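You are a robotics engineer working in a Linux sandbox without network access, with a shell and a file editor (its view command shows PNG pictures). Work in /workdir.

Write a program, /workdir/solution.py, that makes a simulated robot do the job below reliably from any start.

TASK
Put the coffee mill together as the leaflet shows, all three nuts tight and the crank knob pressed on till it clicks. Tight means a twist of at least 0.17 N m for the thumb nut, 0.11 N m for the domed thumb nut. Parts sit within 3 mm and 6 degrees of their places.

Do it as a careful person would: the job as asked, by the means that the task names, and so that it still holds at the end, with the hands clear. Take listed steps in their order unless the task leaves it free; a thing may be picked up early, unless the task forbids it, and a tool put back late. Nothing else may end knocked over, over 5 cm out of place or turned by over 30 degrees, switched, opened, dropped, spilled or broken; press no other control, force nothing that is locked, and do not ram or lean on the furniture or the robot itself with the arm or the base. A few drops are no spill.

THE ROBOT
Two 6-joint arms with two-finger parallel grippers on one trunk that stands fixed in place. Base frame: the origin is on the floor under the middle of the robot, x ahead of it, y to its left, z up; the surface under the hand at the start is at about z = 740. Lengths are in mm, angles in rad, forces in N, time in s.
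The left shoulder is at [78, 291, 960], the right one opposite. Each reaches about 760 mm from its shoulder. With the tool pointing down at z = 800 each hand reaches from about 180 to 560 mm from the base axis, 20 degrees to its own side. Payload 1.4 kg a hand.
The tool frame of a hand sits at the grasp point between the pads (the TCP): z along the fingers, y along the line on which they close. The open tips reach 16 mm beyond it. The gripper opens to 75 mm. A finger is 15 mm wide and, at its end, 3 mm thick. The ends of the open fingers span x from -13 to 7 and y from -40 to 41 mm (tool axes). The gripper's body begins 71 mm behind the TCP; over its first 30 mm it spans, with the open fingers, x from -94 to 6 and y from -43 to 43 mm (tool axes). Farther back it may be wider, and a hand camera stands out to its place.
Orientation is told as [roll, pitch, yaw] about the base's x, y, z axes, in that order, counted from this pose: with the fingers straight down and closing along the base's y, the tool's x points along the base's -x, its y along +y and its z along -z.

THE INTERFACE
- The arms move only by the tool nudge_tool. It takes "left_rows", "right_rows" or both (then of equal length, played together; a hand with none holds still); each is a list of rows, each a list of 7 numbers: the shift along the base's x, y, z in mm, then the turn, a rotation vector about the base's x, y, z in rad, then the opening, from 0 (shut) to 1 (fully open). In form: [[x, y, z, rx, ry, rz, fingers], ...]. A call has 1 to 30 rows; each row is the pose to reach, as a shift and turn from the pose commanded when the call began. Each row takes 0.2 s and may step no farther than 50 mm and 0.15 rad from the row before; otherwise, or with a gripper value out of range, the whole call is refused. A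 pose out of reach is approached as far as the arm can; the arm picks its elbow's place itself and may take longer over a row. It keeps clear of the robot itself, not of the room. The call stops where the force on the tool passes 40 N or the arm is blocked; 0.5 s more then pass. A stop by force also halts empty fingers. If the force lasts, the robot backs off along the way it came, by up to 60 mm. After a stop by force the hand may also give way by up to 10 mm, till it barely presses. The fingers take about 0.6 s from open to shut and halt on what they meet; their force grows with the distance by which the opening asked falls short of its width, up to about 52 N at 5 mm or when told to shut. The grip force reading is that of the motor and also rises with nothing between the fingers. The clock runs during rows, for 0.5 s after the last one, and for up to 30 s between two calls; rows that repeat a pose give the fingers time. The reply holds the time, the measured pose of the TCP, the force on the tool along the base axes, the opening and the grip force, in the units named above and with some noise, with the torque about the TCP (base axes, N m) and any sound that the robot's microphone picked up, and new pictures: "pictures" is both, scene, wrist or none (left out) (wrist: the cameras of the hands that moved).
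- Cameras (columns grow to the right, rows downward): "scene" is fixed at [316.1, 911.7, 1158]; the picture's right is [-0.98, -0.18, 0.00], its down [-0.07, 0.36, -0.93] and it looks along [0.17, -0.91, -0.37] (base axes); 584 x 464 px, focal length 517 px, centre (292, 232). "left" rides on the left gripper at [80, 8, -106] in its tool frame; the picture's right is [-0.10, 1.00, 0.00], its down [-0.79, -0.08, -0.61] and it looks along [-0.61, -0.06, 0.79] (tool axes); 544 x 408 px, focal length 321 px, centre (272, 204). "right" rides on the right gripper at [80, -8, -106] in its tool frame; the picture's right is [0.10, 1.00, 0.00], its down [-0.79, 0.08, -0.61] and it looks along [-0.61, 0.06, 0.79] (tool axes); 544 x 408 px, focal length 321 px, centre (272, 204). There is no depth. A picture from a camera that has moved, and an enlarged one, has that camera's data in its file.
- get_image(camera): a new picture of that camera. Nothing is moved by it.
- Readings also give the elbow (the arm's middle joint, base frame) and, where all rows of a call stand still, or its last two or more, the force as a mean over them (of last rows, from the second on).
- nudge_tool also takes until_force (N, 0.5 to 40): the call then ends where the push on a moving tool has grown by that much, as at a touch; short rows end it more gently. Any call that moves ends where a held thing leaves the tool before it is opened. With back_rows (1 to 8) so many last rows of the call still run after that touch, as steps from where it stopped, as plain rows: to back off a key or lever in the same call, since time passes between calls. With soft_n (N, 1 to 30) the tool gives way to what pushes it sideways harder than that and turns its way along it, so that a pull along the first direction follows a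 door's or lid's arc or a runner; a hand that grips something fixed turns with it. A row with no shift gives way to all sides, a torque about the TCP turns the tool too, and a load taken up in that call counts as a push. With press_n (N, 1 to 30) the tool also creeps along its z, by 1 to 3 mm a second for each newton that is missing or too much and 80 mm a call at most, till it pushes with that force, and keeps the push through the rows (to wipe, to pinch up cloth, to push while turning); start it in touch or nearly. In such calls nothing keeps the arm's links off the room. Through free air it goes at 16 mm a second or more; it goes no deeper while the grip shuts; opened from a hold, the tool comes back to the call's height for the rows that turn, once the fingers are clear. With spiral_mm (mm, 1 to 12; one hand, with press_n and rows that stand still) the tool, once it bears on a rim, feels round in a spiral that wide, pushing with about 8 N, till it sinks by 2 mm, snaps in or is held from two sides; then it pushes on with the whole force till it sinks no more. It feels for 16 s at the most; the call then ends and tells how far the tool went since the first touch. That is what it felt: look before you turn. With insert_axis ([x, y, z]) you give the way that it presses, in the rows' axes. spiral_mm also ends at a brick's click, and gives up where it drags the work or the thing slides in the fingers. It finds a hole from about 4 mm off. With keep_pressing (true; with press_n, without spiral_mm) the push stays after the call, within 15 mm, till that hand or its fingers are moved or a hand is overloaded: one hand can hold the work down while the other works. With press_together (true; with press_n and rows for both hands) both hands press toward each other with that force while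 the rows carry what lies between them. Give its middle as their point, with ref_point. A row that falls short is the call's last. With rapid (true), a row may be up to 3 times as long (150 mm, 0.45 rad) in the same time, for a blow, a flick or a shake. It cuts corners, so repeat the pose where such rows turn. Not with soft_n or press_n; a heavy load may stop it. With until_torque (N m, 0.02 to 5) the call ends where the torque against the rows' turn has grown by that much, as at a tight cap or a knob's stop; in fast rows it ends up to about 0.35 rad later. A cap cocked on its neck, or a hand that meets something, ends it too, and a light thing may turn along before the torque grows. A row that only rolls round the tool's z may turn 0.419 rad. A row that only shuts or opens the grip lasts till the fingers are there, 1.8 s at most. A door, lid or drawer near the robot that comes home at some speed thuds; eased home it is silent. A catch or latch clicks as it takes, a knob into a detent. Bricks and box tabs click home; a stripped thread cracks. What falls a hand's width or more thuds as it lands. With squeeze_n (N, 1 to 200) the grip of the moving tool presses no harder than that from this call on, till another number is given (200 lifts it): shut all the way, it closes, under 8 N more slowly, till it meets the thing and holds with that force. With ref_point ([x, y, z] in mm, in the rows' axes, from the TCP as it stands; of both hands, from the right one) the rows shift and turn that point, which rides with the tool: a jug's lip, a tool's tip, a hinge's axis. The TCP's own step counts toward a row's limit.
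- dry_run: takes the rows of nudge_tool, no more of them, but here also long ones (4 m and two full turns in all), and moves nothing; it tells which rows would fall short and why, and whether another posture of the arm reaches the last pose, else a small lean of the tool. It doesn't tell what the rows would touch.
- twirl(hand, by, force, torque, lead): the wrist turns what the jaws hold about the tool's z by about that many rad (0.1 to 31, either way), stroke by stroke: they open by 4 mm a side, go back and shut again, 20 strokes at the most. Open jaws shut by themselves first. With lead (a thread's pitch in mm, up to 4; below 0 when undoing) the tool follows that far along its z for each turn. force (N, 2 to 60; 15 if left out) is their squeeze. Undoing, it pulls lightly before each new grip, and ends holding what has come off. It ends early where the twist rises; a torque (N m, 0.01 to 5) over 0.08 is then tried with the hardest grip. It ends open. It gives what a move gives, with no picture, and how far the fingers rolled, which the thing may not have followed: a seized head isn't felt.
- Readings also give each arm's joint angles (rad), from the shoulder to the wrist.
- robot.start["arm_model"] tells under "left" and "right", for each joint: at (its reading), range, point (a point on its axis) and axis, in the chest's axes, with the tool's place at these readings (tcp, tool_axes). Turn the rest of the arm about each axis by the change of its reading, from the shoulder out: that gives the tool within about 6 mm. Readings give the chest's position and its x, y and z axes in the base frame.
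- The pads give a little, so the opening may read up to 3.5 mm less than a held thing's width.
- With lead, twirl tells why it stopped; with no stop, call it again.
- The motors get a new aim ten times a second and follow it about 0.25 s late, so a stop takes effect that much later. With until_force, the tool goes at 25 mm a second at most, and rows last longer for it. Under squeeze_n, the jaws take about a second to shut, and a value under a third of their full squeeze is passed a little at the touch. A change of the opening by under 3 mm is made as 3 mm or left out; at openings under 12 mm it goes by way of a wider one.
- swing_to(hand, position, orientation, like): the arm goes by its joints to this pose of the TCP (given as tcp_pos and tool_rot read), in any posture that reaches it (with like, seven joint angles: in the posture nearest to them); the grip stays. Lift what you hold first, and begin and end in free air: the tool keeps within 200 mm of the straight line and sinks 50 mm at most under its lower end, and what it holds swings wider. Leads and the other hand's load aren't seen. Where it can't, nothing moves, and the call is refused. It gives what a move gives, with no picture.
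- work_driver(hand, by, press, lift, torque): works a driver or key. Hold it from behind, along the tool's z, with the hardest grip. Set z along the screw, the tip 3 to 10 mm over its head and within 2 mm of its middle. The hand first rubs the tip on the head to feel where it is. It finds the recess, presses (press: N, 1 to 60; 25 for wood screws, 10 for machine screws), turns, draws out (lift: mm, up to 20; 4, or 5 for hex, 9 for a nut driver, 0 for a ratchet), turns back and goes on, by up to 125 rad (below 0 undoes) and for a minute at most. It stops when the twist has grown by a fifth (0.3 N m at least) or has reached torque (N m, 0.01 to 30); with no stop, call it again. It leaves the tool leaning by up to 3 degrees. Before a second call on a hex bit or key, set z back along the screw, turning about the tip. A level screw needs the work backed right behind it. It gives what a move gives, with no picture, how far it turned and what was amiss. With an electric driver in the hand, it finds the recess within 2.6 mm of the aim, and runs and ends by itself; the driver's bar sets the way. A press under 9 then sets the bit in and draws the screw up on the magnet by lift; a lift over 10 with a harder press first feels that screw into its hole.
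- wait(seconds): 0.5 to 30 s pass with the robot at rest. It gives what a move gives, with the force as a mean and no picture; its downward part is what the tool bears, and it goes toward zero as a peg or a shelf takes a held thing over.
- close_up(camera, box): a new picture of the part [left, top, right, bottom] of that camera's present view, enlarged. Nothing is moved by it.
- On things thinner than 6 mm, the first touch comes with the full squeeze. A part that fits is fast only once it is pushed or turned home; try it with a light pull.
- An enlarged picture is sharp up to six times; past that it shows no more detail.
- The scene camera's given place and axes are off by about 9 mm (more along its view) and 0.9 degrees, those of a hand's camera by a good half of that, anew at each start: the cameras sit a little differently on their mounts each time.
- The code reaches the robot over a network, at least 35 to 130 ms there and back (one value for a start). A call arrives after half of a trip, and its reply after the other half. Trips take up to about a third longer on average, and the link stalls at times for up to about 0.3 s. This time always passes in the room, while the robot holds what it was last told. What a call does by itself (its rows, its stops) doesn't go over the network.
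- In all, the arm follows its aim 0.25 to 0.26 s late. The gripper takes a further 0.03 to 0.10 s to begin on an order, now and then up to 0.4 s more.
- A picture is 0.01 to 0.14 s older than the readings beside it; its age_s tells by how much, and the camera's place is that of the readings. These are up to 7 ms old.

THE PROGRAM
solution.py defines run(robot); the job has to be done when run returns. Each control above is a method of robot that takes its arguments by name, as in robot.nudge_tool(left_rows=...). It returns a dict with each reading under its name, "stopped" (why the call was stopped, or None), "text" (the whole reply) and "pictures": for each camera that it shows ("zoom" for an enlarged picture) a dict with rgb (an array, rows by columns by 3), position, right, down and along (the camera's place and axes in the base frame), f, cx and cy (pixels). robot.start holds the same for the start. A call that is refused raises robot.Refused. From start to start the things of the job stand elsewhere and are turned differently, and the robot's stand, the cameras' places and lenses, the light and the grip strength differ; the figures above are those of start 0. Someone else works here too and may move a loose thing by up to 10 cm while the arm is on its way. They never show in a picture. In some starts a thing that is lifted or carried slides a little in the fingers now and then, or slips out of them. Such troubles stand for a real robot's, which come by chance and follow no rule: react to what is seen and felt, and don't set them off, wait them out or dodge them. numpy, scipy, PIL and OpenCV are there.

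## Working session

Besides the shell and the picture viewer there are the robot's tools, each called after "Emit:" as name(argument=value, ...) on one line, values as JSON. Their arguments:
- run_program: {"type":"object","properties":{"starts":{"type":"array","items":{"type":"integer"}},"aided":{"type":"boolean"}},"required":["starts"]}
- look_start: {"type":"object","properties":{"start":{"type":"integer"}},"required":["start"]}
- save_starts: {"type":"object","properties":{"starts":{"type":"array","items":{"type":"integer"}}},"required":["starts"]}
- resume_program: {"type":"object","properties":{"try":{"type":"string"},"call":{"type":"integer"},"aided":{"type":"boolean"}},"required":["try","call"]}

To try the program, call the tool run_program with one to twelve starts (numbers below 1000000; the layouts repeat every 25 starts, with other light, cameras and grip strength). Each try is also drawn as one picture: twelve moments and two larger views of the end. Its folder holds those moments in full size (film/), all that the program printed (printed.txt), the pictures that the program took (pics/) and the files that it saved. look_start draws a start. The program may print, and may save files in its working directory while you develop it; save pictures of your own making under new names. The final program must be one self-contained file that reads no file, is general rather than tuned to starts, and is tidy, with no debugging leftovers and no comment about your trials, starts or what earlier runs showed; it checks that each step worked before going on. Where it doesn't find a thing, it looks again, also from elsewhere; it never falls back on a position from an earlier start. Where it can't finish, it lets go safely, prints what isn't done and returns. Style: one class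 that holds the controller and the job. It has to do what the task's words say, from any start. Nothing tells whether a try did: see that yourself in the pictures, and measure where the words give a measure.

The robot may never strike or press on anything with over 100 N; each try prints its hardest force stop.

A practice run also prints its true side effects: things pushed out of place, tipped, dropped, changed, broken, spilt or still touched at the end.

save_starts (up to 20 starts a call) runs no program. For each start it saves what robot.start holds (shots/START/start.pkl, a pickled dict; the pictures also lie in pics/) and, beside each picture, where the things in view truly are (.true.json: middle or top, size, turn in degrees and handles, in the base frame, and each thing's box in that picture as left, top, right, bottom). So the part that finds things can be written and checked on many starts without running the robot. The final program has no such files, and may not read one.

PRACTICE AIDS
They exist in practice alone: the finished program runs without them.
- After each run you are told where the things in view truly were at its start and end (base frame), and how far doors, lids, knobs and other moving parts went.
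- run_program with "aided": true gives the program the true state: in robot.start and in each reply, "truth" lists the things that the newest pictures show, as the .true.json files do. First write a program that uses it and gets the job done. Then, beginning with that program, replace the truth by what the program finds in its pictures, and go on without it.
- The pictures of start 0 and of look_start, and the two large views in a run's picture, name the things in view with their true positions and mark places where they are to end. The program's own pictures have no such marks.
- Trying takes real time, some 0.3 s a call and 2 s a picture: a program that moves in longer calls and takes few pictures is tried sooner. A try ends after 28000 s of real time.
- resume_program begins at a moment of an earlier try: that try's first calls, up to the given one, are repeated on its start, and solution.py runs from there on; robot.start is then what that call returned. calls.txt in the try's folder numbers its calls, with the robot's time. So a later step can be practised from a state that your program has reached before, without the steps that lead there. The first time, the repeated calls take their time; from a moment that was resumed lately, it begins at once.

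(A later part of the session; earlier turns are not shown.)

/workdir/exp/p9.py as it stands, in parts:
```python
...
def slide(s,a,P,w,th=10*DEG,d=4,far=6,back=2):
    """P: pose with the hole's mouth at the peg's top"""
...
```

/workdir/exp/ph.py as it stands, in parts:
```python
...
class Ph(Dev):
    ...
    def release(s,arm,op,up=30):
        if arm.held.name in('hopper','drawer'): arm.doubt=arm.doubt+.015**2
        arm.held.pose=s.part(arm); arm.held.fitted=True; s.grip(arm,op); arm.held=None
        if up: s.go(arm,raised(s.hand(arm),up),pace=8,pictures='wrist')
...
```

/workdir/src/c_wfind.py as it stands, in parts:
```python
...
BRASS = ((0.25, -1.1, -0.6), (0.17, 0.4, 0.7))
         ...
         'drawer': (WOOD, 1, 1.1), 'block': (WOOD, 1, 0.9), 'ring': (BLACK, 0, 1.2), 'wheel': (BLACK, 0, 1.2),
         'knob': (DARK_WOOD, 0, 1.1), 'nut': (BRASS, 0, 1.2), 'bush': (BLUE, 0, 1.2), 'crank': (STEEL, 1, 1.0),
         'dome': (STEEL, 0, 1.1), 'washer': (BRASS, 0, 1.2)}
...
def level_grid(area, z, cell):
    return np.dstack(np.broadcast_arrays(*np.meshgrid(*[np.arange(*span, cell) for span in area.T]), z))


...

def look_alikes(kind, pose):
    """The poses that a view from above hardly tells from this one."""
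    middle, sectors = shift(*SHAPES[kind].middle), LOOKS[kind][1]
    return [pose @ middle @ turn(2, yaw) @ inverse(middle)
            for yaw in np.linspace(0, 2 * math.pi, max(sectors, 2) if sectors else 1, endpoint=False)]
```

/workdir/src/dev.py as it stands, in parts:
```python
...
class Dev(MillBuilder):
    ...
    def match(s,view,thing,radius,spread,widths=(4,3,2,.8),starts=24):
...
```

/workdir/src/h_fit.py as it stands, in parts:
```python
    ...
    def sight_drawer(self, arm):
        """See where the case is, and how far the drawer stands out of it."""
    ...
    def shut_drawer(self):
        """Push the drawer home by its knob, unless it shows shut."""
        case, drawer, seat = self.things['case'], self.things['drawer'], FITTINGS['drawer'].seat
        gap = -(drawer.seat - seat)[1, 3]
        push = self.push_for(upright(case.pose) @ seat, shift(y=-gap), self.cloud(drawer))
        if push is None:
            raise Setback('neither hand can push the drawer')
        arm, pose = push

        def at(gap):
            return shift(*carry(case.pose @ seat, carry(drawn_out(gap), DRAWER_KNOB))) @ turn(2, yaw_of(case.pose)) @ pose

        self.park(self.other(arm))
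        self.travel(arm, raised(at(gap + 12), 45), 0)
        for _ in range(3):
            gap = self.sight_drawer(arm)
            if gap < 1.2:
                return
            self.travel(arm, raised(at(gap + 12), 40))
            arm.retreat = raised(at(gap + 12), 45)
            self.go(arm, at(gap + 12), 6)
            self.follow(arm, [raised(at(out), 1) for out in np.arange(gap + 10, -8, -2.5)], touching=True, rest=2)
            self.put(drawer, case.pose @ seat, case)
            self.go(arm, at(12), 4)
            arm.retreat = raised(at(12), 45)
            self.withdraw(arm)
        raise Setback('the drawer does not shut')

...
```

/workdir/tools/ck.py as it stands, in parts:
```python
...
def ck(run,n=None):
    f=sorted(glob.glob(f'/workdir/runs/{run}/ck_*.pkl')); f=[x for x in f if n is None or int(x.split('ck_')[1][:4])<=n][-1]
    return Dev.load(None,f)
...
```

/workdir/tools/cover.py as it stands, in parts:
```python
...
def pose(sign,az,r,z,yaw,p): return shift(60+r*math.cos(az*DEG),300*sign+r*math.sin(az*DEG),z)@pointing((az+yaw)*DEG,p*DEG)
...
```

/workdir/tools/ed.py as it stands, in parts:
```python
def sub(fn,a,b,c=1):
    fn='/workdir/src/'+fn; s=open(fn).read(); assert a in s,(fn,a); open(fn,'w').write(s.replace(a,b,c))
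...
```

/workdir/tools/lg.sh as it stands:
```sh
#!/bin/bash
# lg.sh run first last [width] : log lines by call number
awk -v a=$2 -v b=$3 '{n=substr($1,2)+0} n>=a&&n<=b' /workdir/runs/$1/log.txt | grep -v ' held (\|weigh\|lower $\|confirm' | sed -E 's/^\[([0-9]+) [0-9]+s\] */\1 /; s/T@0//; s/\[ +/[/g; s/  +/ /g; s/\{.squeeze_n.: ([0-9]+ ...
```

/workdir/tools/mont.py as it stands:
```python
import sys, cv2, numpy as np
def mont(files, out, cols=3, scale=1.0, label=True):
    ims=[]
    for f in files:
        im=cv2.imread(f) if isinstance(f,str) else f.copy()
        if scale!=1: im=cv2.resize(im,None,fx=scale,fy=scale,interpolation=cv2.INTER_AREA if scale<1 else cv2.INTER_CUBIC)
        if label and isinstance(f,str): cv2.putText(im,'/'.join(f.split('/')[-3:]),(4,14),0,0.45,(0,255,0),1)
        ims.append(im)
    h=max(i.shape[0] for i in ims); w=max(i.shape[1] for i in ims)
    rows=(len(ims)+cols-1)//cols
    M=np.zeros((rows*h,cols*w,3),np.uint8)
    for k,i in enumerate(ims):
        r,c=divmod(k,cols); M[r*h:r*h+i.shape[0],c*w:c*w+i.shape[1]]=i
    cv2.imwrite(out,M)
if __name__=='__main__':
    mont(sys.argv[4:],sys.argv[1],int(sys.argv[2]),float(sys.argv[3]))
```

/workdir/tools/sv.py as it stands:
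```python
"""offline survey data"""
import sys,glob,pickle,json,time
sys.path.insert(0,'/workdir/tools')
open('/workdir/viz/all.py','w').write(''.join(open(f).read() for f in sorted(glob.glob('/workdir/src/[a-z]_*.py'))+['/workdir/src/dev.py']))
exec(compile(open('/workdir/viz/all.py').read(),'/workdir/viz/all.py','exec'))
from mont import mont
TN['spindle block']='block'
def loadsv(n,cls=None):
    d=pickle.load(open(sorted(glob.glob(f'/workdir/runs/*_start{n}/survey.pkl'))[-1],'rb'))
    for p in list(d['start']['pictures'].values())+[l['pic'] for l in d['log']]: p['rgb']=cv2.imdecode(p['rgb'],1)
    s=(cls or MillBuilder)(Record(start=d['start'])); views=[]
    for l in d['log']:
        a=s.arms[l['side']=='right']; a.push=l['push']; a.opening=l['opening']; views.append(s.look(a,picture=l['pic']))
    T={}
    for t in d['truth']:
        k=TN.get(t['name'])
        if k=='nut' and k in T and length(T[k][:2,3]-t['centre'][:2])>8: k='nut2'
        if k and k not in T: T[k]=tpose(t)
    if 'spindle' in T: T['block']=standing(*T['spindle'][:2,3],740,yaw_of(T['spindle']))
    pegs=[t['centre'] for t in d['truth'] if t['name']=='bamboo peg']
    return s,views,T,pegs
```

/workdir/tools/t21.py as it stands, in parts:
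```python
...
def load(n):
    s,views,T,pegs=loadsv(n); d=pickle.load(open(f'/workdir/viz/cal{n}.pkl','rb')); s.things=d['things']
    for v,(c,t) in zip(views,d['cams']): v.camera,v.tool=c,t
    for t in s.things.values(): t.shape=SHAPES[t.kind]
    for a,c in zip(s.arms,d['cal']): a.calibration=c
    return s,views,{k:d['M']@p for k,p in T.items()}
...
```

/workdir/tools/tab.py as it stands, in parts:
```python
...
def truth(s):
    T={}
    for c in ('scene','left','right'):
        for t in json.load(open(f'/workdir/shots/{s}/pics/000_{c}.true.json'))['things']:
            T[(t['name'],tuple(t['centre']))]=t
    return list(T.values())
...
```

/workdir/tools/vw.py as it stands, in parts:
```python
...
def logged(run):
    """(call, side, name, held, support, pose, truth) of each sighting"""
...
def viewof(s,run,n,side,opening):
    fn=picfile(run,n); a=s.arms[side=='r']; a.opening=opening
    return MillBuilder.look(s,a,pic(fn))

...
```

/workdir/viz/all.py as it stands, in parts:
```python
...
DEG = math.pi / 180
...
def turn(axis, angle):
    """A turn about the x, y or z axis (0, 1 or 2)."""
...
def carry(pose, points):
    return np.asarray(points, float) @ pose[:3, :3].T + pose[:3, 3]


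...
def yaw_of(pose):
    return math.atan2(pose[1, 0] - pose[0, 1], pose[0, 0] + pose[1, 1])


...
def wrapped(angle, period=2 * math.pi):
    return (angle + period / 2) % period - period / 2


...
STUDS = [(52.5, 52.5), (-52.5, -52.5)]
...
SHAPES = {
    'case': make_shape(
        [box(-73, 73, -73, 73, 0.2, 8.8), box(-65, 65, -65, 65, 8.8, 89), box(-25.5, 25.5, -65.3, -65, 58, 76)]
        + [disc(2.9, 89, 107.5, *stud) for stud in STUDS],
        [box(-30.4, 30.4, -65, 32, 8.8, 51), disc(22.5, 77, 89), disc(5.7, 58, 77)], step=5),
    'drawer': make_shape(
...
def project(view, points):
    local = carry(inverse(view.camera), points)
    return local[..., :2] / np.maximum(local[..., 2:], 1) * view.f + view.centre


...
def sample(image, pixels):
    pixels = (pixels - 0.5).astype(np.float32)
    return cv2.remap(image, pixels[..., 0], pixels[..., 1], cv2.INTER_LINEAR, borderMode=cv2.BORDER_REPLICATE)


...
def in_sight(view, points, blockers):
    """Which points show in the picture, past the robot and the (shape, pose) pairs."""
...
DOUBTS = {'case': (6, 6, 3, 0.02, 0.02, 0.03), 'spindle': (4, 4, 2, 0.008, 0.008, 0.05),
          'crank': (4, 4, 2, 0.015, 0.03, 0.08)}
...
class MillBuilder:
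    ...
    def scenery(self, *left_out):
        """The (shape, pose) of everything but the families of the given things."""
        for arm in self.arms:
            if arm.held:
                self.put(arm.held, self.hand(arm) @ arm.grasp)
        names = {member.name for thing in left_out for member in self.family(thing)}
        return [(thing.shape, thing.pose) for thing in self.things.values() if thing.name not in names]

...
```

View /workdir/viz/m.png

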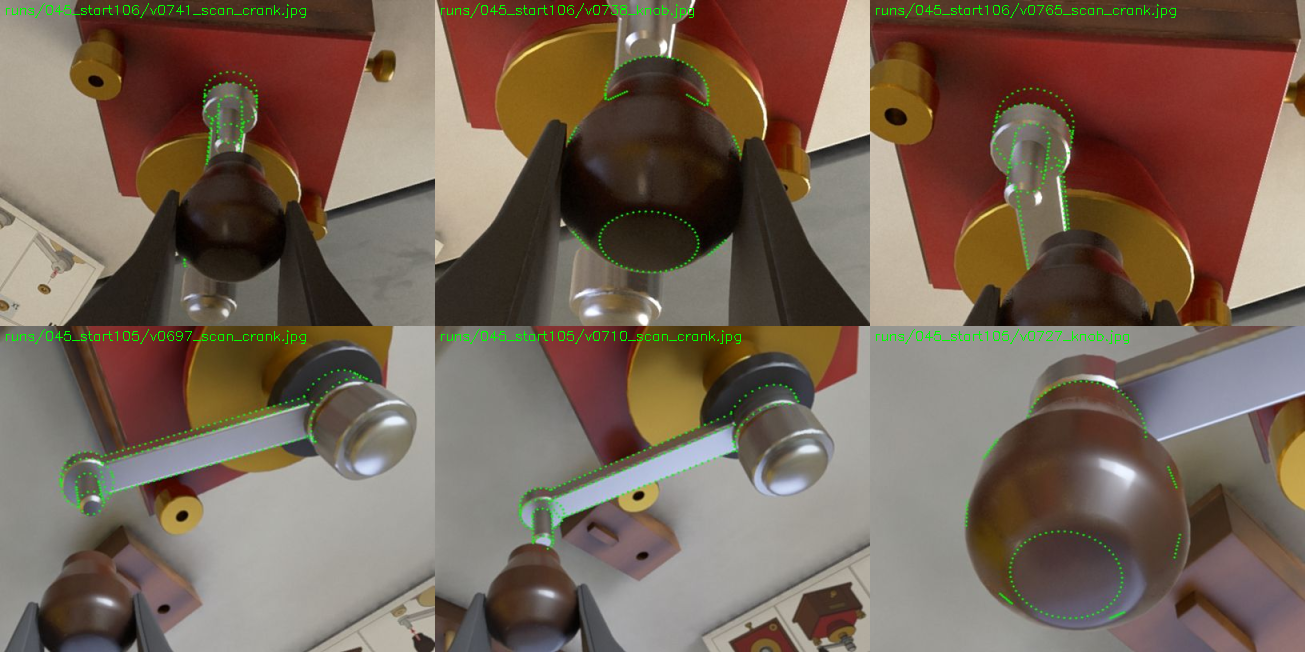

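```bash
cd /workdir; for s in 104 107; do echo == $s; n=$(grep '===== knob' runs/045_start$s/log.txt | head -1 | sed -E 's/^\[([0-9]+).*/\1/'); tools/lg.sh 045_start$s $((n)) $((n+130)) 150 | grep -v 'see . case\|see . spindle\|see . knob\|take_crank\|tidy' | sed -E "s/\('(\([^)]*\))', array\([^)]*\)\)/\1/" | head -34; done; grep -h -B12 'SETBACK crank' runs/045_start104/log.txt | cut -c1-170
```

```text
== 104
877 see l dome 0.96/459 (348.8,104.6,919.0 y-112.6 t0.5,-0.5) (346,109,918 y176 t0)
877 rise -> 0.8
877 ===== knob cpu 300
877 pick right knob (438,-48,771 y30 p13)
884 grip r 200 28.5 (435,-50,774 y30 p13)
892 scan r crank (348.2,106.2,906.4 y-118.4 t-2.1,-8.8) (327,72,899 y-118 t3)
[-1.2 -1.8 21.1][-2.1 -2.2 17.8][-2. -0.5 18.4][-1.6 -1. 18.7][-2.7 -1.7 15.9][-2. -0.5 17.9][-1.2 -0.3 18.1]899 lower -> False
904 scan r crank (347.4,108.2,905.3 y-121.1 t-5.7,-8.0) (325,74,897 y-121 t5)
904 slide_on [0.5 -0.9 0. ] (304,21,966 y47 p21)
[-1.8 1.9 4. ][5.6 -4. 4.8][9. -7.2 3.2]910 slide_on -> False
915 scan r crank (345.4,107.5,904.3 y-107.5 t-4.6,-7.3) (332,70,897 y-109 t5)
915 slide_on [-0.5 0.9 -0. ] (299,26,963 y44 p22)
[1.3 -3.3 1.6][-3.3 3.9 4.2][-4.4 3.7 2.2]921 slide_on -> False
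926 scan r crank (345.1,106.0,907.8 y-115.7 t-2.3,-6.2) (327,72,896 y-116 t5)
926 slide_on [0.5 -0.9 0. ] (314,18,967 y57 p21)
[-1.2 3.1 -2. ][-0.4 2. -3. ][-0.6 1.8 -4.7][5. -2.5 -1.8][6.9 -4.7 -3.6]934 slide_on -> False
939 scan r crank (344.7,105.5,906.9 y-107.7 t-2.4,-6.0) (332,70,896 y-109 t5)
939 slide_on [-0.5 0.9 -0. ] (306,22,972 y49 p19)
[0.8 -3.5 -0.9][0.5 -3.4 -2.2][-4.1 2.6 -0.5][-4.8 2.8 -2.8]946 slide_on -> False
951 scan r crank (347.3,105.2,907.0 y-113.9 t-2.6,-6.2) (329,71,895 y-113 t6)
951 slide_on [0.5 -0.9 0. ] (316,16,971 y57 p19)
[-2.2 2.4 -1.3][-1.8 2.2 -1.5][3.5 -2. -0.1][5.7 -4.5 -2.1]958 slide_on -> False
959 SETBACK knob the knob does not go on < finish_part fit
960 grip r 200 28.5 (310,20,969 y51 p19)
961 set_down (436.4,-48.5,742.0 y0.0 t0.0,0.0)
965 let_go (436,-49,774 y30 p12)
969 pick right knob (436,-50,775 y45 p13)
975 grip r 200 28.5 (437,-50,776 y45 p13)
983 scan r crank (348.6,103.8,909.0 y-107.2 t-1.9,-6.2) (334,70,896 y-106 t5)
[-0.8 0.3 19.6][-0.6 0.6 11. ][-0.3 0.2 2.9][0. 0.2 -0.9]987 lower -> True
987 let_go (322,19,938 y87 p19)
993 scan r crank (346.7,103.9,906.8 y-105.7 t-1.0,-5.5) (334,69,894 y-106 t6)
994 rise -> 0.5
994 press_knob 
== 107
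934 see l dome 0.96/453 (347.1,67.6,920.6 y-133.7 t0.7,-0.0) (351,66,918 y-38 t0)
934 rise -> -1.1
934 ===== knob cpu 304
934 pick right knob (393,-110,771 y30 p13)
942 grip r 200 28.6 (390,-111,773 y30 p13)
950 scan r crank (350.0,68.7,907.8 y-139.9 t-3.5,-9.8) (319,39,899 y-140 t3)
[-1.7 -1.9 20.5][-3.3 1.3 16. ][-1.7 1.5 17.4][-1.6 0.3 17.8][-2.9 1.7 15.6][-2. 2.1 16.8][-1.5 2.4 17. ]957 lower -> False
962 scan r crank (347.2,66.7,906.7 y-145.5 t-5.0,-7.1) (316,42,896 y-145 t5)
962 slide_on [0.5 -0.9 0. ] (283,2,966 y55 p23)
[-2.4 1.6 0.8][0.8 -3. 3. ][-0.3 -2. 1.6]968 slide_on -> False
973 scan r crank (347.5,67.3,908.6 y-143.0 t-4.6,-4.7) (317,41,896 y-143 t5)
973 slide_on [-0.5 0.9 -0. ] (272,11,968 y50 p22)
[1.3 -2.7 -0.5][-0.9 4.1 0.1][-1.9 5.3 -2.8]979 slide_on -> False
984 scan r crank (346.7,67.5,908.4 y-147.9 t-4.7,-4.3) (315,43,895 y-148 t6)
984 slide_on [0.5 -0.9 -0. ] (275,12,971 y52 p21)
[-1.4 1.7 -1.8][-1.2 2.7 -2.6][1.7 -3.2 -3.4][0.9 -3.3 -8.8]991 slide_on -> True
[-1.5 -0.3 0.6]992 lower -> True
992 let_go (271,19,935 y47 p21)
998 scan r crank (345.8,68.6,908.7 y-148.4 t-4.9,-4.2) (315,44,895 y-148 t6)
999 rise -> 0.9
999 press_knob 
1005 scan l crank (347.3,72.8,908.9 y-147.6 t-5.2,-3.8) (315,44,895 y-148 t6)
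1012 scan r crank (345.5,66.0,904.6 y-148.3 t-4.7,-3.3) (315,44,895 y-148 t6)
1015 grip r 15 40.9 (263,22,919 y101 p84)
1016 !! nudge_tool None ['heard: snap']
1016 grip r 25 40.0 (263,22,917 y105 p84)
1025 scan l crank (346.3,72.4,908.1 y-134.1 t-4.3,-4.5) (320,36,895 y-135 t6)
1026 END cpu 346
1027 case(351,66,740 y-135 t0) drawerT@0(327,88,750 y-135 t0) ringT@0(351,66,818 y88 t0) spindleT@0(351,66,800 y-45 t1) hopperT@0(350,67,830 y45 t0) l
[660 1292s] held (346.6,103.3,948.3 y-110.9 t0.3,-1.0)
[661 1292s] see l case 0.69/1354 d [ 0.1 -0.7 -0.1 -0.4  0.1  0. ] (346.5,105.4,740.8 y-118.2 t0.2,-0.3) T@0(346,110,740 y-118 t0)
[662 1292s] see l spindle 0.94/530 d [-0.1 -0.3 -0.1 -0.2  0.1 -0. ] (346.6,104.7,800.7 y-111.0 t0.2,-0.2) T@0(346,111,800 y-20 t0)
[662 1292s] slide_on [-0.  1.  0.] (346,101,970 y69 p2)
[665 1301s]  at [ 0.2 -3.3 -1.4]
[666 1302s]  at [-0.2 -2.6 -2.8]
[667 1303s]  at [-0.3 -3.2 -5.6]
[668 1305s]  at [ 0.3  3.  -5.1]
[670 1309s]  at [ 0.7  7.7 -4.8]
[670 1309s] slide_on -> True
[670 1309s] lower 
[671 1310s]  at [ 1.6  8.3 20.2]
[671 1310s] SETBACK crank the left hand cannot reach its goal < finish_part fit lower follow follow
```

```bash
cd /workdir; for s in 100 101 102 103 104 105 106 107; do awk -v s=$s '/=====/{if(name)printf "%s:%s ", name, r; name=$4 ($5=="nut"?"N":""); r=""} /slide_on -> False/{r=r "s"} /lower -> False/{r=r "l"} /lower -> True/{r=r "+"} /caught -> True/{r=r "C"} /SETBACK/{r=r "!"} /relay /{r=r "R"} END{printf "%s:%s\n", name, r}' runs/045_start$s/log.txt; done
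```

```text
drawer:RR!RR!RR!RRR case:R!R ring:+ spindle:+ hopper:sssls+ firstN:+ secondN:R!R!R!R!R!R!R!R!
drawer:R!! case:RR ring:+ spindle:+ hopper:!ssssss!sssssl!ssssss!ssssss!ssssss!!!
drawer:R case:!!R!!!!!!
drawer: case:R ring:R+ spindle:+ hopper:s+ firstN:+ secondN:R!R!R!R!R!R!R!R!
drawer:R! case:RR ring:R+ spindle:+ hopper:+ firstN:+ secondN:+ lid:+ bush:R+ wheel:+ crank:lll!+ washer:+ dome:sss+ knob:lsssss!+
drawer: case: ring:+ spindle:+ hopper:R+ firstN:+ secondN:R+ lid:+ bush:+ wheel:+ crank:+ washer:+ dome:R+ knob:l+
drawer: case:R ring:sss+ spindle:ll+ hopper:+ firstN:+ secondN:+ lid:!+ bush:+ wheel:+ crank:+ washer:+ dome:+ knob:lsssss!lssss+!!!!!!!
drawer:R case:R! ring:+ spindle:+ hopper:+ firstN:s+ secondN:lsssss!sss+ lid:+ bush:+ wheel:!+ crank:+ washer:+ dome:+!! knob:lss+
```

```bash
cd /workdir; n=$(grep '===== second nut' runs/045_start107/log.txt | head -1 | sed -E 's/^\[([0-9]+).*/\1/'); tools/lg.sh 045_start107 $((n)) $((n+125)) 150 | sed -E 's/\(346[^)]*\)$//' | head -64
```

```text
327 see l first nut 0.98/373 (345.4,-4.8,836.6 y-134.5 t0.2,-0.2) (351,-7,834 y146 t0)(479,-88,740 y8 t0)
327 rise -> -0.3
327 ===== second nut cpu 176
327 pick right second nut (475,-87,770 y30 p25)
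331 see r second nut 0.94/334 (478.0,-89.7,740.7 y-0.0 t-0.2,-0.1) (351,-7,834 y146 t0)(479,-88,740 y8 t0)
334 grip r 200 20.4 (476,-92,771 y30 p25)
337 see r second nut* 1.00/291 (477.2,-90.6,784.2 y0.0 t1.2,0.9) (351,-7,834 y146 t0)(481,-92,782 y10 t0)
339 see r second nut* 0.99/286 (342.0,144.1,870.5 y30.7 t0.5,0.3) (351,-7,834 y146 t0)(345,143,866 y41 t1)
340 see r case 0.72/730 (348.1,70.0,743.0 y-134.2 t-0.0,-0.8) (350,67,740 y-134 t0)
340 slide_on [-0.5 0.9 0. ] (341,142,900 y61 p26)
[0.9 -2.2 0.1][0.2 0.1 -0. ][-1.1 6. 1.1][-6.4 9.3 -5.4]347 slide_on -> True
[-6.1 8.9 1.8]348 lower -> False
349 caught -> False
351 see r second nut* 0.99/285 (346.5,143.7,872.7 y30.7 t0.1,-1.1) (351,-7,834 y146 t0)(350,141,869 y41 t2)
352 see r case 0.74/715 (346.1,71.5,742.6 y-134.3 t0.2,-1.1) (350,67,740 y-134 t0)
352 slide_on [0.5 -0.9 -0. ] (345,141,903 y61 p28)
[-0. 1.6 0.2][2.1 -2. 0.3][2.9 -2.2 -1.9]358 slide_on -> False
359 caught -> False
361 see r second nut* 1.00/286 (347.8,144.4,875.2 y30.8 t-0.3,-1.1) (351,-7,834 y146 t0)(351,142,871 y41 t2)
362 see r case 0.72/693 (346.9,71.3,742.6 y-134.3 t0.0,-1.0) (350,67,740 y-134 t0)
362 slide_on [-0.5 0.9 0. ] (347,142,905 y61 p28)
[1.5 -2.6 0.8][0.4 2.1 1.1][-0.3 3.8 -1.3]368 slide_on -> False
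369 caught -> False
371 see r second nut* 0.99/286 (346.5,144.4,873.9 y30.2 t0.1,-1.0) (351,-7,834 y146 t0)(351,141,870 y40 t2)
372 see r case 0.75/699 (345.4,71.9,742.5 y-134.2 t0.2,-1.0) (350,67,740 y-134 t0)
372 slide_on [0.5 -0.9 -0. ] (345,142,904 y60 p28)
[-1.2 2.5 0.7][1.8 -2.1 0.1][3.4 -3.6 -1.6]378 slide_on -> False
379 caught -> False
381 see r second nut* 0.99/286 (346.2,145.5,873.3 y31.0 t0.1,-1.0) (351,-7,834 y146 t0)(349,143,869 y41 t2)
382 see r case 0.73/690 (347.5,70.9,742.7 y-134.2 t0.0,-1.0) (350,67,740 y-135 t0)
382 slide_on [-0.5 0.9 0. ] (345,143,903 y61 p28)
[2. -2.9 -0.7][1.4 1.9 0.5][0. 3.9 -1.7]388 slide_on -> False
389 caught -> False
391 see r second nut* 0.99/286 (346.2,144.9,874.5 y30.7 t0.3,-1.3) (351,-7,834 y146 t0)(351,141,870 y41 t2)
392 see r case 0.73/700 (345.5,72.2,742.6 y-134.2 t0.2,-1.1) (350,67,740 y-135 t0)
392 slide_on [0.5 -0.9 -0. ] (345,142,904 y61 p28)
[-1.3 2.6 -0.3][1.3 -2.3 -0.9][3.3 -4.4 -2. ]398 slide_on -> False
399 caught -> False
400 SETBACK second nut the second nut does not go on < finish_part fit
401 grip r 200 20.4 (344,143,904 y61 p28)
402 set_down (478.0,-89.7,740.7 y-0.0 t0.0,0.0)
404 see r second nut* 1.00/286 (478.1,-89.3,779.9 y0.1 t-0.1,0.5) (351,-7,834 y146 t0)(482,-92,777 y11 t1)
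406 let_go (475,-90,771 y30 p27)
410 see r second nut 0.95/333 (478.9,-87.2,741.6 y0.0 t0.6,0.3) (351,-7,834 y146 t0)(483,-91,740 y11 t0)
410 pick right second nut (478,-90,772 y75 p25)
413 see r second nut 0.93/330 (479.1,-87.9,740.5 y0.0 t0.4,0.0) (351,-7,834 y146 t0)(483,-91,740 y11 t0)
416 grip r 200 20.7 (478,-90,771 y75 p25)
419 see r second nut* 0.99/304 (478.5,-88.7,783.4 y0.3 t0.3,1.4) (351,-7,834 y146 t0)(481,-90,781 y11 t0)
421 see r second nut* 0.97/299 (340.5,145.1,872.6 y-13.6 t1.0,-1.0) (351,-7,834 y146 t0)(342,144,868 y-3 t2)
422 see r case 0.70/684 (348.5,69.8,742.7 y-134.3 t0.2,-1.0) (350,67,740 y-135 t0)
422 slide_on [-1. 0.3 -0. ] (340,143,903 y61 p27)
[3.9 -1.5 -1.6][3.9 -1.3 -2.6][1.5 1.4 -0.5][-1.8 4.1 0.3][-3.9 4.3 -1.7]430 slide_on -> False
431 caught -> False
433 see r second nut* 0.98/299 (347.6,143.2,870.1 y-14.4 t0.7,-1.2) (351,-7,834 y146 t0)(352,140,867 y-4 t2)
434 see r case 0.75/713 (345.3,71.4,741.6 y-134.3 t0.3,-1.0) (350,67,740 y-135 t0)
434 slide_on [1. -0.3 0. ] (347,141,900 y60 p27)
[-3.2 1.9 -0.5][-1.3 2. 0.7][-0.1 1.9 -0.8][0.6 1.9 -1. ][9.1 -1.1 -0.8]442 slide_on -> False
443 caught -> False
445 see r second nut* 0.99/299 (345.8,145.3,872.7 y-14.3 t0.3,-1.0) (351,-7,834 y146 t0)(350,142,869 y-4 t2)
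446 see r case 0.75/691 (346.6,71.4,742.3 y-134.1 t0.1,-0.9) (350,67,740 y-135 t0)
446 slide_on [-1. 0.3 -0. ] (345,143,903 y60 p27)
[3.4 -1. -0.4][-0.2 1.8 0.9][-2.8 3. -0.9]452 slide_on -> False
```

```bash
cd /workdir; n=$(grep '===== crank' runs/045_start104/log.txt | head -1 | sed -E 's/^\[([0-9]+).*/\1/'); tools/lg.sh 045_start104 $((n)) $((n+110)) 160 | grep -v 'see . case' | head -44
```

```text
603 see l wheel 0.97/438 (347.1,108.7,896.7 y-113.2 t0.2,0.4) (346,112,896 y-11 t0)
603 rise -> 0.2
603 ===== crank cpu 228
603 pick left crank (232,326,758 y44 p0)
606 see l crank 0.95/340 (228.3,327.1,740.8 y-131.0 t-0.1,0.6) (201,299,740 y-131 t0)
610 grip l 200 20.8 (228,327,759 y49 p0)
613 see l crank* 0.91/337 (250.0,329.7,784.0 y-131.5 t-0.8,-1.0) (221,300,786 y-131 t1)
615 see l crank* 0.94/339 (349.2,110.6,956.0 y-113.1 t-0.5,0.4) (328,74,960 y-113 t2)
617 see l spindle 0.90/516 (347.9,106.7,803.0 y-112.9 t0.2,-0.0) (346,111,800 y-20 t0)
617 slide_on [-0. 1. 0.] (347,109,977 y67 p2)
[-0.5 -2.9 -2.7][-0.5 -1.9 -4.1][-0.7 -3.7 -7.7][0. 4. -7.][-0.5 7.3 -7. ]625 slide_on -> True
[-0.3 7.3 19. ][1.6 3.9 18. ][1.4 3.2 17.9]628 lower -> False
630 see l crank* 0.95/342 (349.6,104.6,955.2 y-112.4 t-0.1,-0.1) (330,69,960 y-112 t1)
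632 see l spindle 0.89/587 (346.8,106.0,799.8 y-112.6 t0.2,-1.0) (346,111,800 y-20 t0)
632 slide_on [-0. 1. 0.] (349,103,977 y68 p1)
[-0. -2.8 -1.9][-0.1 -3.1 -4.5][-0. -1.7 -4.4][0.4 2.8 -4.2][0.6 4.9 -4. ]640 slide_on -> True
[1.1 4.7 22. ][2. 2.7 21.2][2. 3.1 21.2]643 lower -> False
645 see l crank* 0.94/339 (349.6,100.7,952.2 y-112.3 t-0.3,-1.2) (330,64,957 y-112 t0)
647 see l spindle 0.93/647 (346.4,105.2,800.4 y-111.1 t0.2,-0.5) (346,111,800 y-20 t0)
647 slide_on [-0. 1. 0.] (349,98,974 y68 p1)
[-0.6 -4.5 -3.6][0.3 -3.9 -4.2][0.3 -3.4 -5.5][0.7 3.1 -4.8][1.6 5.8 -4.3]655 slide_on -> True
[0.4 5.9 21. ][2.4 2.1 20.2][3. 1.4 20.4]658 lower -> False
660 see l crank* 0.94/336 (346.6,103.3,948.3 y-110.9 t0.3,-1.0) (329,67,953 y-111 t1)
662 see l spindle 0.94/530 (346.6,104.7,800.7 y-111.0 t0.2,-0.2) (346,111,800 y-20 t0)
662 slide_on [-0. 1. 0.] (346,101,970 y69 p2)
[0.2 -3.3 -1.4][-0.2 -2.6 -2.8][-0.3 -3.2 -5.6][0.3 3. -5.1][0.7 7.7 -4.8]670 slide_on -> True
[1.6 8.3 20.2]671 SETBACK crank the left hand cannot reach its goal < finish_part fit lower follow follow
672 grip l 200 20.8 (353,98,946 y69 p3)
673 set_down (228.2,327.0,741.0 y-131.0 t0.0,0.0)
675 see l crank* 0.91/338 (230.2,326.7,779.5 y-130.8 t0.2,-0.0) (201,297,783 y-131 t1)
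677 let_go (227,326,761 y49 p2)
681 see l crank 0.93/331 (225.5,323.9,741.2 y-131.0 t0.4,0.4) (199,297,740 y-131 t0)
681 pick left crank (226,325,759 y49 p1)
684 see l crank 0.94/328 (226.3,324.3,741.0 y-131.0 t0.4,0.6) (199,297,740 y-131 t0)
688 grip l 200 20.8 (225,325,759 y49 p0)
691 see l crank* 0.97/337 (247.9,324.4,786.4 y-131.0 t1.6,1.7) (221,297,784 y-131 t1)
693 see l crank* 0.95/324 (346.9,105.7,952.2 y-111.1 t-2.2,-5.3) (329,70,949 y-111 t3)
695 see l spindle 0.95/535 (347.2,105.3,801.3 y-111.2 t0.3,-0.1) (346,111,800 y-20 t0)
695 slide_on [-0. 1. -0.] (346,103,971 y69 p3)
[-1.4 -4.1 -3.2][-1.3 -2.4 -3.4][-1. -1.6 -5.7][-1. 2.2 -8.6][-1.7 1. -11. ]703 slide_on -> True
[-1.7 0.2 4.6][-1.6 -0.1 -1.8]705 lower -> True
705 let_go (348,106,923 y69 p3)
710 see l spindle 0.91/888 (347.6,106.9,801.3 y-110.4 t0.2,-0.4) (346,110,800 y-20 t1)
711 see l crank 0.98/349 (347.7,105.7,907.2 y-110.2 t-2.6,-9.8) (331,70,890 y-110 t10)
```

```bash
cd /workdir; python tools/mont.py viz/m.png 2 1.0 runs/045_start104/v0613_crank.jpg runs/045_start104/v0615_crank.jpg runs/045_start104/v0691_crank.jpg runs/045_start104/v0693_crank.jpg; cat tools/vw.py; cat tools/ck.py
```

```text
from ck import *
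def logged(run):
    """(call, side, name, held, support, pose, truth) of each sighting"""
    out=[]
    for l in open(f'/workdir/runs/{run}/log.txt'):
        m=re.match(r'\[(\d+) \d+s\] *see (\w) ([a-z ]+?)(\*?) ([\d.]+)/\d+ d \[.*?\] \(([-\d.]+),([-\d.]+),([-\d.]+) y([-\d.]+) t([-\d.]+),([-\d.]+)\) T@(\d+)(.*)',l)
        if m:
            x,y,z,yaw,a,b=map(float,m.groups()[5:11]); T=[tuple(map(float,t)) for t in re.findall(r'\(([-\d]+),([-\d]+),([-\d]+) y([-\d]+) t(\d+)\)',m[13])]
            out.append(Record(n=int(m[1]),side=m[2],name=m[3],held=bool(m[4]),support=float(m[5]),pose=displaced(standing(x,y,z,yaw*DEG),np.array([0,0,0,-b*DEG,a*DEG,0])),truth=min(T,key=lambda t:math.hypot(t[0]-x,t[1]-y)) if T and m[12]=='0' else None))
    return out
def viewof(s,run,n,side,opening):
    fn=picfile(run,n); a=s.arms[side=='r']; a.opening=opening
    return MillBuilder.look(s,a,pic(fn))

@functools.lru_cache(None)
def picmap(run):
    F=sorted([f for f in glob.glob(f'/workdir/runs/{run}/pics/*.png') if '/000_' not in f],key=lambda f:int(f.split('/')[-1].split('_')[0]))
    C=[int(l.split()[0]) for l in open(f'/workdir/runs/{run}/calls.txt') if 'close_up' in l or 'get_image' in l]
    assert len(F)==len(C),(len(F),len(C)); return dict(zip(C,F))
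def picfile(run,n): return picmap(run)[n]
from sv import *
from PIL import Image
def ck(run,n=None):
    f=sorted(glob.glob(f'/workdir/runs/{run}/ck_*.pkl')); f=[x for x in f if n is None or int(x.split('ck_')[1][:4])<=n][-1]
    return Dev.load(None,f)
def pic(fn):
    p=json.load(open(fn.replace('.png','.json'))); p['rgb']=np.array(Image.open(fn).convert('RGB')); return p
```

View /workdir/viz/m.png

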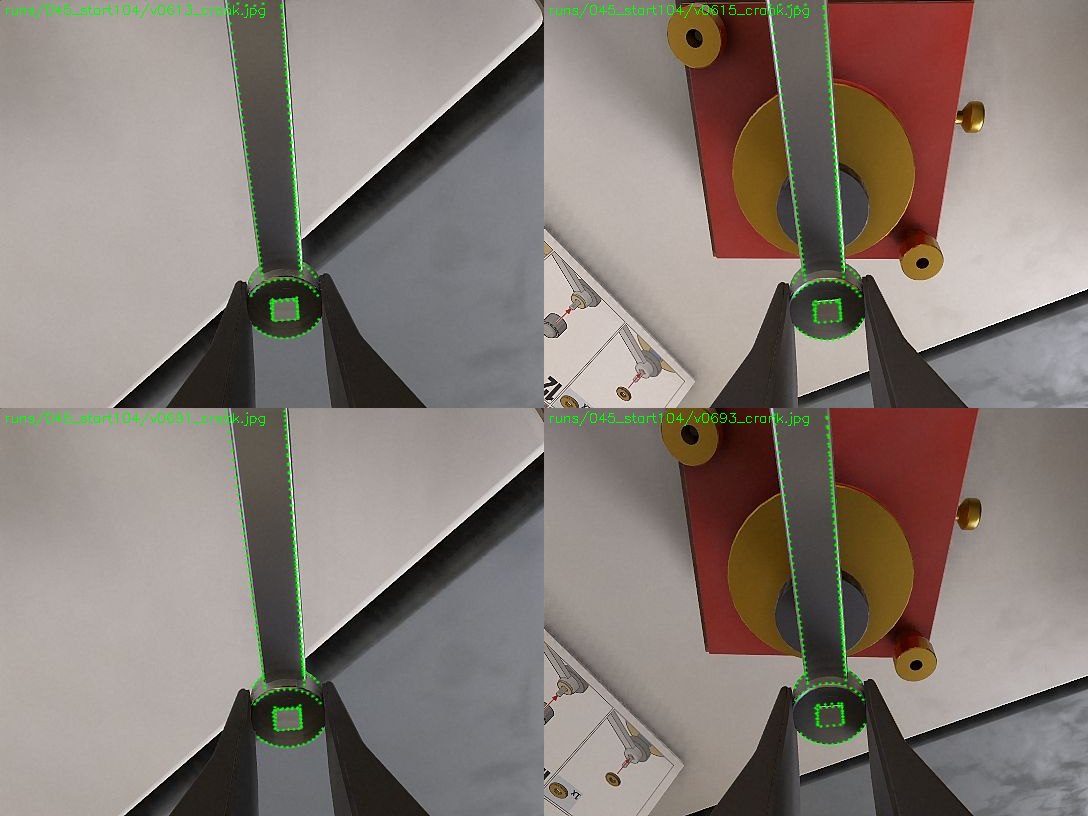

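```bash
cd /workdir
cat tools/ed.py; cd tools; cat > e1.py <<'E'
from ed import *
sub('h_fit.py','''        for _ in range(3):
            gap = self.sight_drawer(arm)
            if gap < 1.2:
''','''        for pushes in range(3):
            gap = self.sight_drawer(arm)
            if gap < (2.5 if pushes else 1.2):
''')
sub('c_wfind.py',"'nut': (BRASS, 0, 1.2)","'nut': (BRASS, 0, 1.0)")
sub('c_wfind.py','''def look_alikes(''','''def holes_seen(views, pose, blockers):
    """Above zero if the views show the hopper's holes at the corners where the pose has them, else below zero."""
    patch, marks = level_grid(np.array([(-7, -7), (7.1, 7.1)]), 3.5, 1), []
    for view, (x, y) in itertools.product(views, STUDS):
        for sign in (1, -1):
            points = carry(pose, patch + (x, sign * y, 0))
            if in_sight(view, points[2::5, 2::5].reshape(-1, 3), [(SHAPES['hopper'], pose), *blockers]).all():
                colours = sample(view.image, project(view, points))
                contrast = np.linalg.norm(cv2.blur(colours, (2, 2)) - np.median(colours, (0, 1)), axis=2)[3:-3, 3:-3].max()
                marks.append(sign * min(contrast / 22 - 1, 1))
    return sum(marks) / (len(marks) + 0.5)


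def look_alikes(''')
E
python e1.py; cat sv.py t21.py
```

```text
def sub(fn,a,b,c=1):
    fn='/workdir/src/'+fn; s=open(fn).read(); assert a in s,(fn,a); open(fn,'w').write(s.replace(a,b,c))
def span(fn,a,b,new):
    fn='/workdir/src/'+fn; s=open(fn).read(); i=s.index(a); j=s.index(b,i) if b else len(s); open(fn,'w').write(s[:i]+new+s[j:])
"""offline survey data"""
import sys,glob,pickle,json,time
sys.path.insert(0,'/workdir/tools')
open('/workdir/viz/all.py','w').write(''.join(open(f).read() for f in sorted(glob.glob('/workdir/src/[a-z]_*.py'))+['/workdir/src/dev.py']))
exec(compile(open('/workdir/viz/all.py').read(),'/workdir/viz/all.py','exec'))
from mont import mont
TN['spindle block']='block'
def loadsv(n,cls=None):
    d=pickle.load(open(sorted(glob.glob(f'/workdir/runs/*_start{n}/survey.pkl'))[-1],'rb'))
    for p in list(d['start']['pictures'].values())+[l['pic'] for l in d['log']]: p['rgb']=cv2.imdecode(p['rgb'],1)
    s=(cls or MillBuilder)(Record(start=d['start'])); views=[]
    for l in d['log']:
        a=s.arms[l['side']=='right']; a.push=l['push']; a.opening=l['opening']; views.append(s.look(a,picture=l['pic']))
    T={}
    for t in d['truth']:
        k=TN.get(t['name'])
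        if k=='nut' and k in T and length(T[k][:2,3]-t['centre'][:2])>8: k='nut2'
        if k and k not in T: T[k]=tpose(t)
    if 'spindle' in T: T['block']=standing(*T['spindle'][:2,3],740,yaw_of(T['spindle']))
    pegs=[t['centre'] for t in d['truth'] if t['name']=='bamboo peg']
    return s,views,T,pegs
from sv import *
def load(n):
    s,views,T,pegs=loadsv(n); d=pickle.load(open(f'/workdir/viz/cal{n}.pkl','rb')); s.things=d['things']
    for v,(c,t) in zip(views,d['cams']): v.camera,v.tool=c,t
    for t in s.things.values(): t.shape=SHAPES[t.kind]
    for a,c in zip(s.arms,d['cal']): a.calibration=c
    return s,views,{k:d['M']@p for k,p in T.items()}
if __name__=='__main__':
  for n in map(int,sys.argv[1:]):
    s,views,T=load(n)
    c=s.things['case']; others=s.scenery(c); k0=round(wrapped(yaw_of(T['case'])-yaw_of(c.pose))/(math.pi/2)); opts=look_alikes('case',c.pose@turn(2,k0*math.pi/2))
    ev=np.zeros((4,2)); dk=[[] for _ in range(4)]
    for v in views:
        fits=[refine(v,s.body(c),o,(3,3,1.5,.01,.01,.04),others,(3,)) for o in opts]
        for i,f in enumerate(fits):
            rest=np.concatenate([np.zeros((1,3))]+[g.points for j,g in enumerate(fits) if j==(i+2)%4])
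            if f.count: h=f.hits[cKDTree(rest).query(f.points)[0]>2.5]; ev[i]+=h.sum(),len(h)
            P=carry(f.pose,[(x,-66,z) for x in (-20,0,20,-46,46) for z in (25,35,44)]); eye=carry(inverse(f.pose),v.camera[:3,3])-(0,-66,30)
            if -eye[1]>.3*length(eye):
                ok=in_sight(v,P,others); colour_match(v,WOOD); L=sample(v.tints,project(v,P)[None])[0,:,2]
                if ok[:9].sum()>2 and ok[9:].sum()>2: dk[i].append(L[:9][ok[:9]].mean()-L[9:][ok[9:]].mean())
    print(n,f'yaw{yaw_of(T["case"])/DEG:.0f}',' '.join(f'{a/max(b,1)*100:.0f}/{b:.0f}' for a,b in ev),'dark',' '.join(f'{np.mean(d)*100:.0f}/{len(d)}' if d else '-' for d in dk),flush=True)
```

```bash
cd /workdir/tools; cat > t30.py <<'E'
from vw import *
from t21 import load
for n in range(100,125):
    try: s,views,T=load(n)
    except Exception as e: continue
    h=s.things['hopper']; k=round(wrapped(yaw_of(T['hopper'])-yaw_of(h.pose),math.pi)/(math.pi/2))
    print(n,'ok' if k==0 else 'WRONG',round(holes_seen(views,h.pose@turn(2,k*math.pi/2),s.scenery(h)),2),end=' | ')
print()
for n in range(100,108):
    run=f'045_start{n}'; L=[l for l in logged(run) if l.name=='hopper' and l.truth]; out=[]
    for l in L[:40:1 if len(L)<14 else 3]:
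        s=ck(run,l.n); v=viewof(s,run,l.n,l.side,3 if l.held else 14); k=round(wrapped(l.truth[3]*DEG-yaw_of(l.pose),math.pi)/(math.pi/2))
        out.append(f"{'*' if l.held else ''}{holes_seen([v],l.pose@turn(2,k*math.pi/2),[]):.2f}")
    print(n,*out)
E
OMP_NUM_THREADS=1 python t30.py
```

```text
100 ok 0.54 | 101 ok 0.42 | 102 ok 0.69 | 103 ok 0.74 | 104 ok 0.83 | 105 ok 0.37 | 106 ok 0.67 | 107 ok 0.65 | 108 ok 0.74 | 109 ok 0.74 | 110 ok 0.52 | 111 ok 0.57 | 112 ok 0.83 | 113 ok 0.71 | 114 ok 0.66 | 115 ok 0.75 | 116 ok 0.74 | 117 ok 0.72 | 118 ok 0.86 | 119 ok 0.74 | 120 ok 0.75 | 121 ok 0.64 | 122 ok 0.72 | 123 ok 0.61 | 
100 0.63 *0.57 *0.60 *0.59 *0.60 *0.59 *0.58 *0.61 0.67
101 0.80 *0.80 *0.80 *0.80 *0.30 *0.51 *0.49 0.67 *0.67 *0.67 0.67 *0.67 *0.67 *0.67
102
103 0.29 *0.26 *0.48 *0.55 0.72
104 0.50 *0.67 *0.67 0.73
105 0.51 *0.61 *0.52 0.46 0.57 *0.63 *0.61 0.00
106 0.51 *0.51 *0.56 0.71
107 0.67 *0.00 *0.00 0.70
```

```bash
cd /workdir/tools; cat > t31.py <<'E'
from vw import *
for n in range(100,108):
    run=f'045_start{n}'; L=[l for l in logged(run) if l.name=='crank' and l.truth and not l.held and l.pose[2,3]<760]; out=[]
    for l in L:
        s=ck(run,l.n); v=viewof(s,run,l.n,l.side,38); t=s.things['crank']; r=[]
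        for o in look_alikes('crank',l.pose):
            t.pose=o; f=MillBuilder.match(s,v,t,4,DOUBTS['crank']); r.append(f'{f.support:.2f}/{f.count}')
        out.append('('+' '.join(r)+')')
    print(n,*out)
E
OMP_NUM_THREADS=1 python t31.py; grep -n 'likeliest\|\.hits\|\.points' ../src/*.py | cut -c1-140
```

```text
100
101 (0.93/355 0.66/365) (0.92/368 0.81/351)
102
103
104 (0.95/340 0.74/335) (0.93/330 0.71/320) (0.93/324 0.74/317)
105 (0.92/355 0.71/354)
106 (0.88/342 0.56/342)
107 (0.84/337 0.70/325)
../src/c_vis.py:146:        if len(edge.points) < 10:
../src/c_vis.py:147:            return Record(pose=pose, support=0.0, count=0, information=np.zeros((6, 6)), points=edge.points[:0],
../src/c_vis.py:151:            pixel_effects(view, edge.points, edge.pixels, edge.normals, pose[:3, 3]),
../src/c_vis.py:155:    return Record(pose=pose, support=hits.mean(), count=len(hits), information=information, points=edge.points, hits=hit
../src/c_vis.py:158:def likeliest(fits):
../src/c_vis.py:161:        rest = np.concatenate([np.zeros((1, 3))] + [other.points for other in fits if other is not fit])
../src/c_vis.py:162:        return (fit.hits[cKDTree(rest).query(fit.points)[0] > 2.5] - 0.5).sum()
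../src/c_vis.py:180:    if len(edge.points) < 10:
../src/c_vis.py:190:    depth = carry(inverse(view.camera), edge.points)[:, 2].mean()
../src/c_wfind.py:126:    """The likeliest places of a thing that stands upright with its middle in the area: (score, pose) pairs."""
../src/f_find.py:63:            self.put(thing, likeliest([refine(view, self.body(thing), option, (1, 1, 1, 0.005, 0.005, 0.01), others, (1,
```

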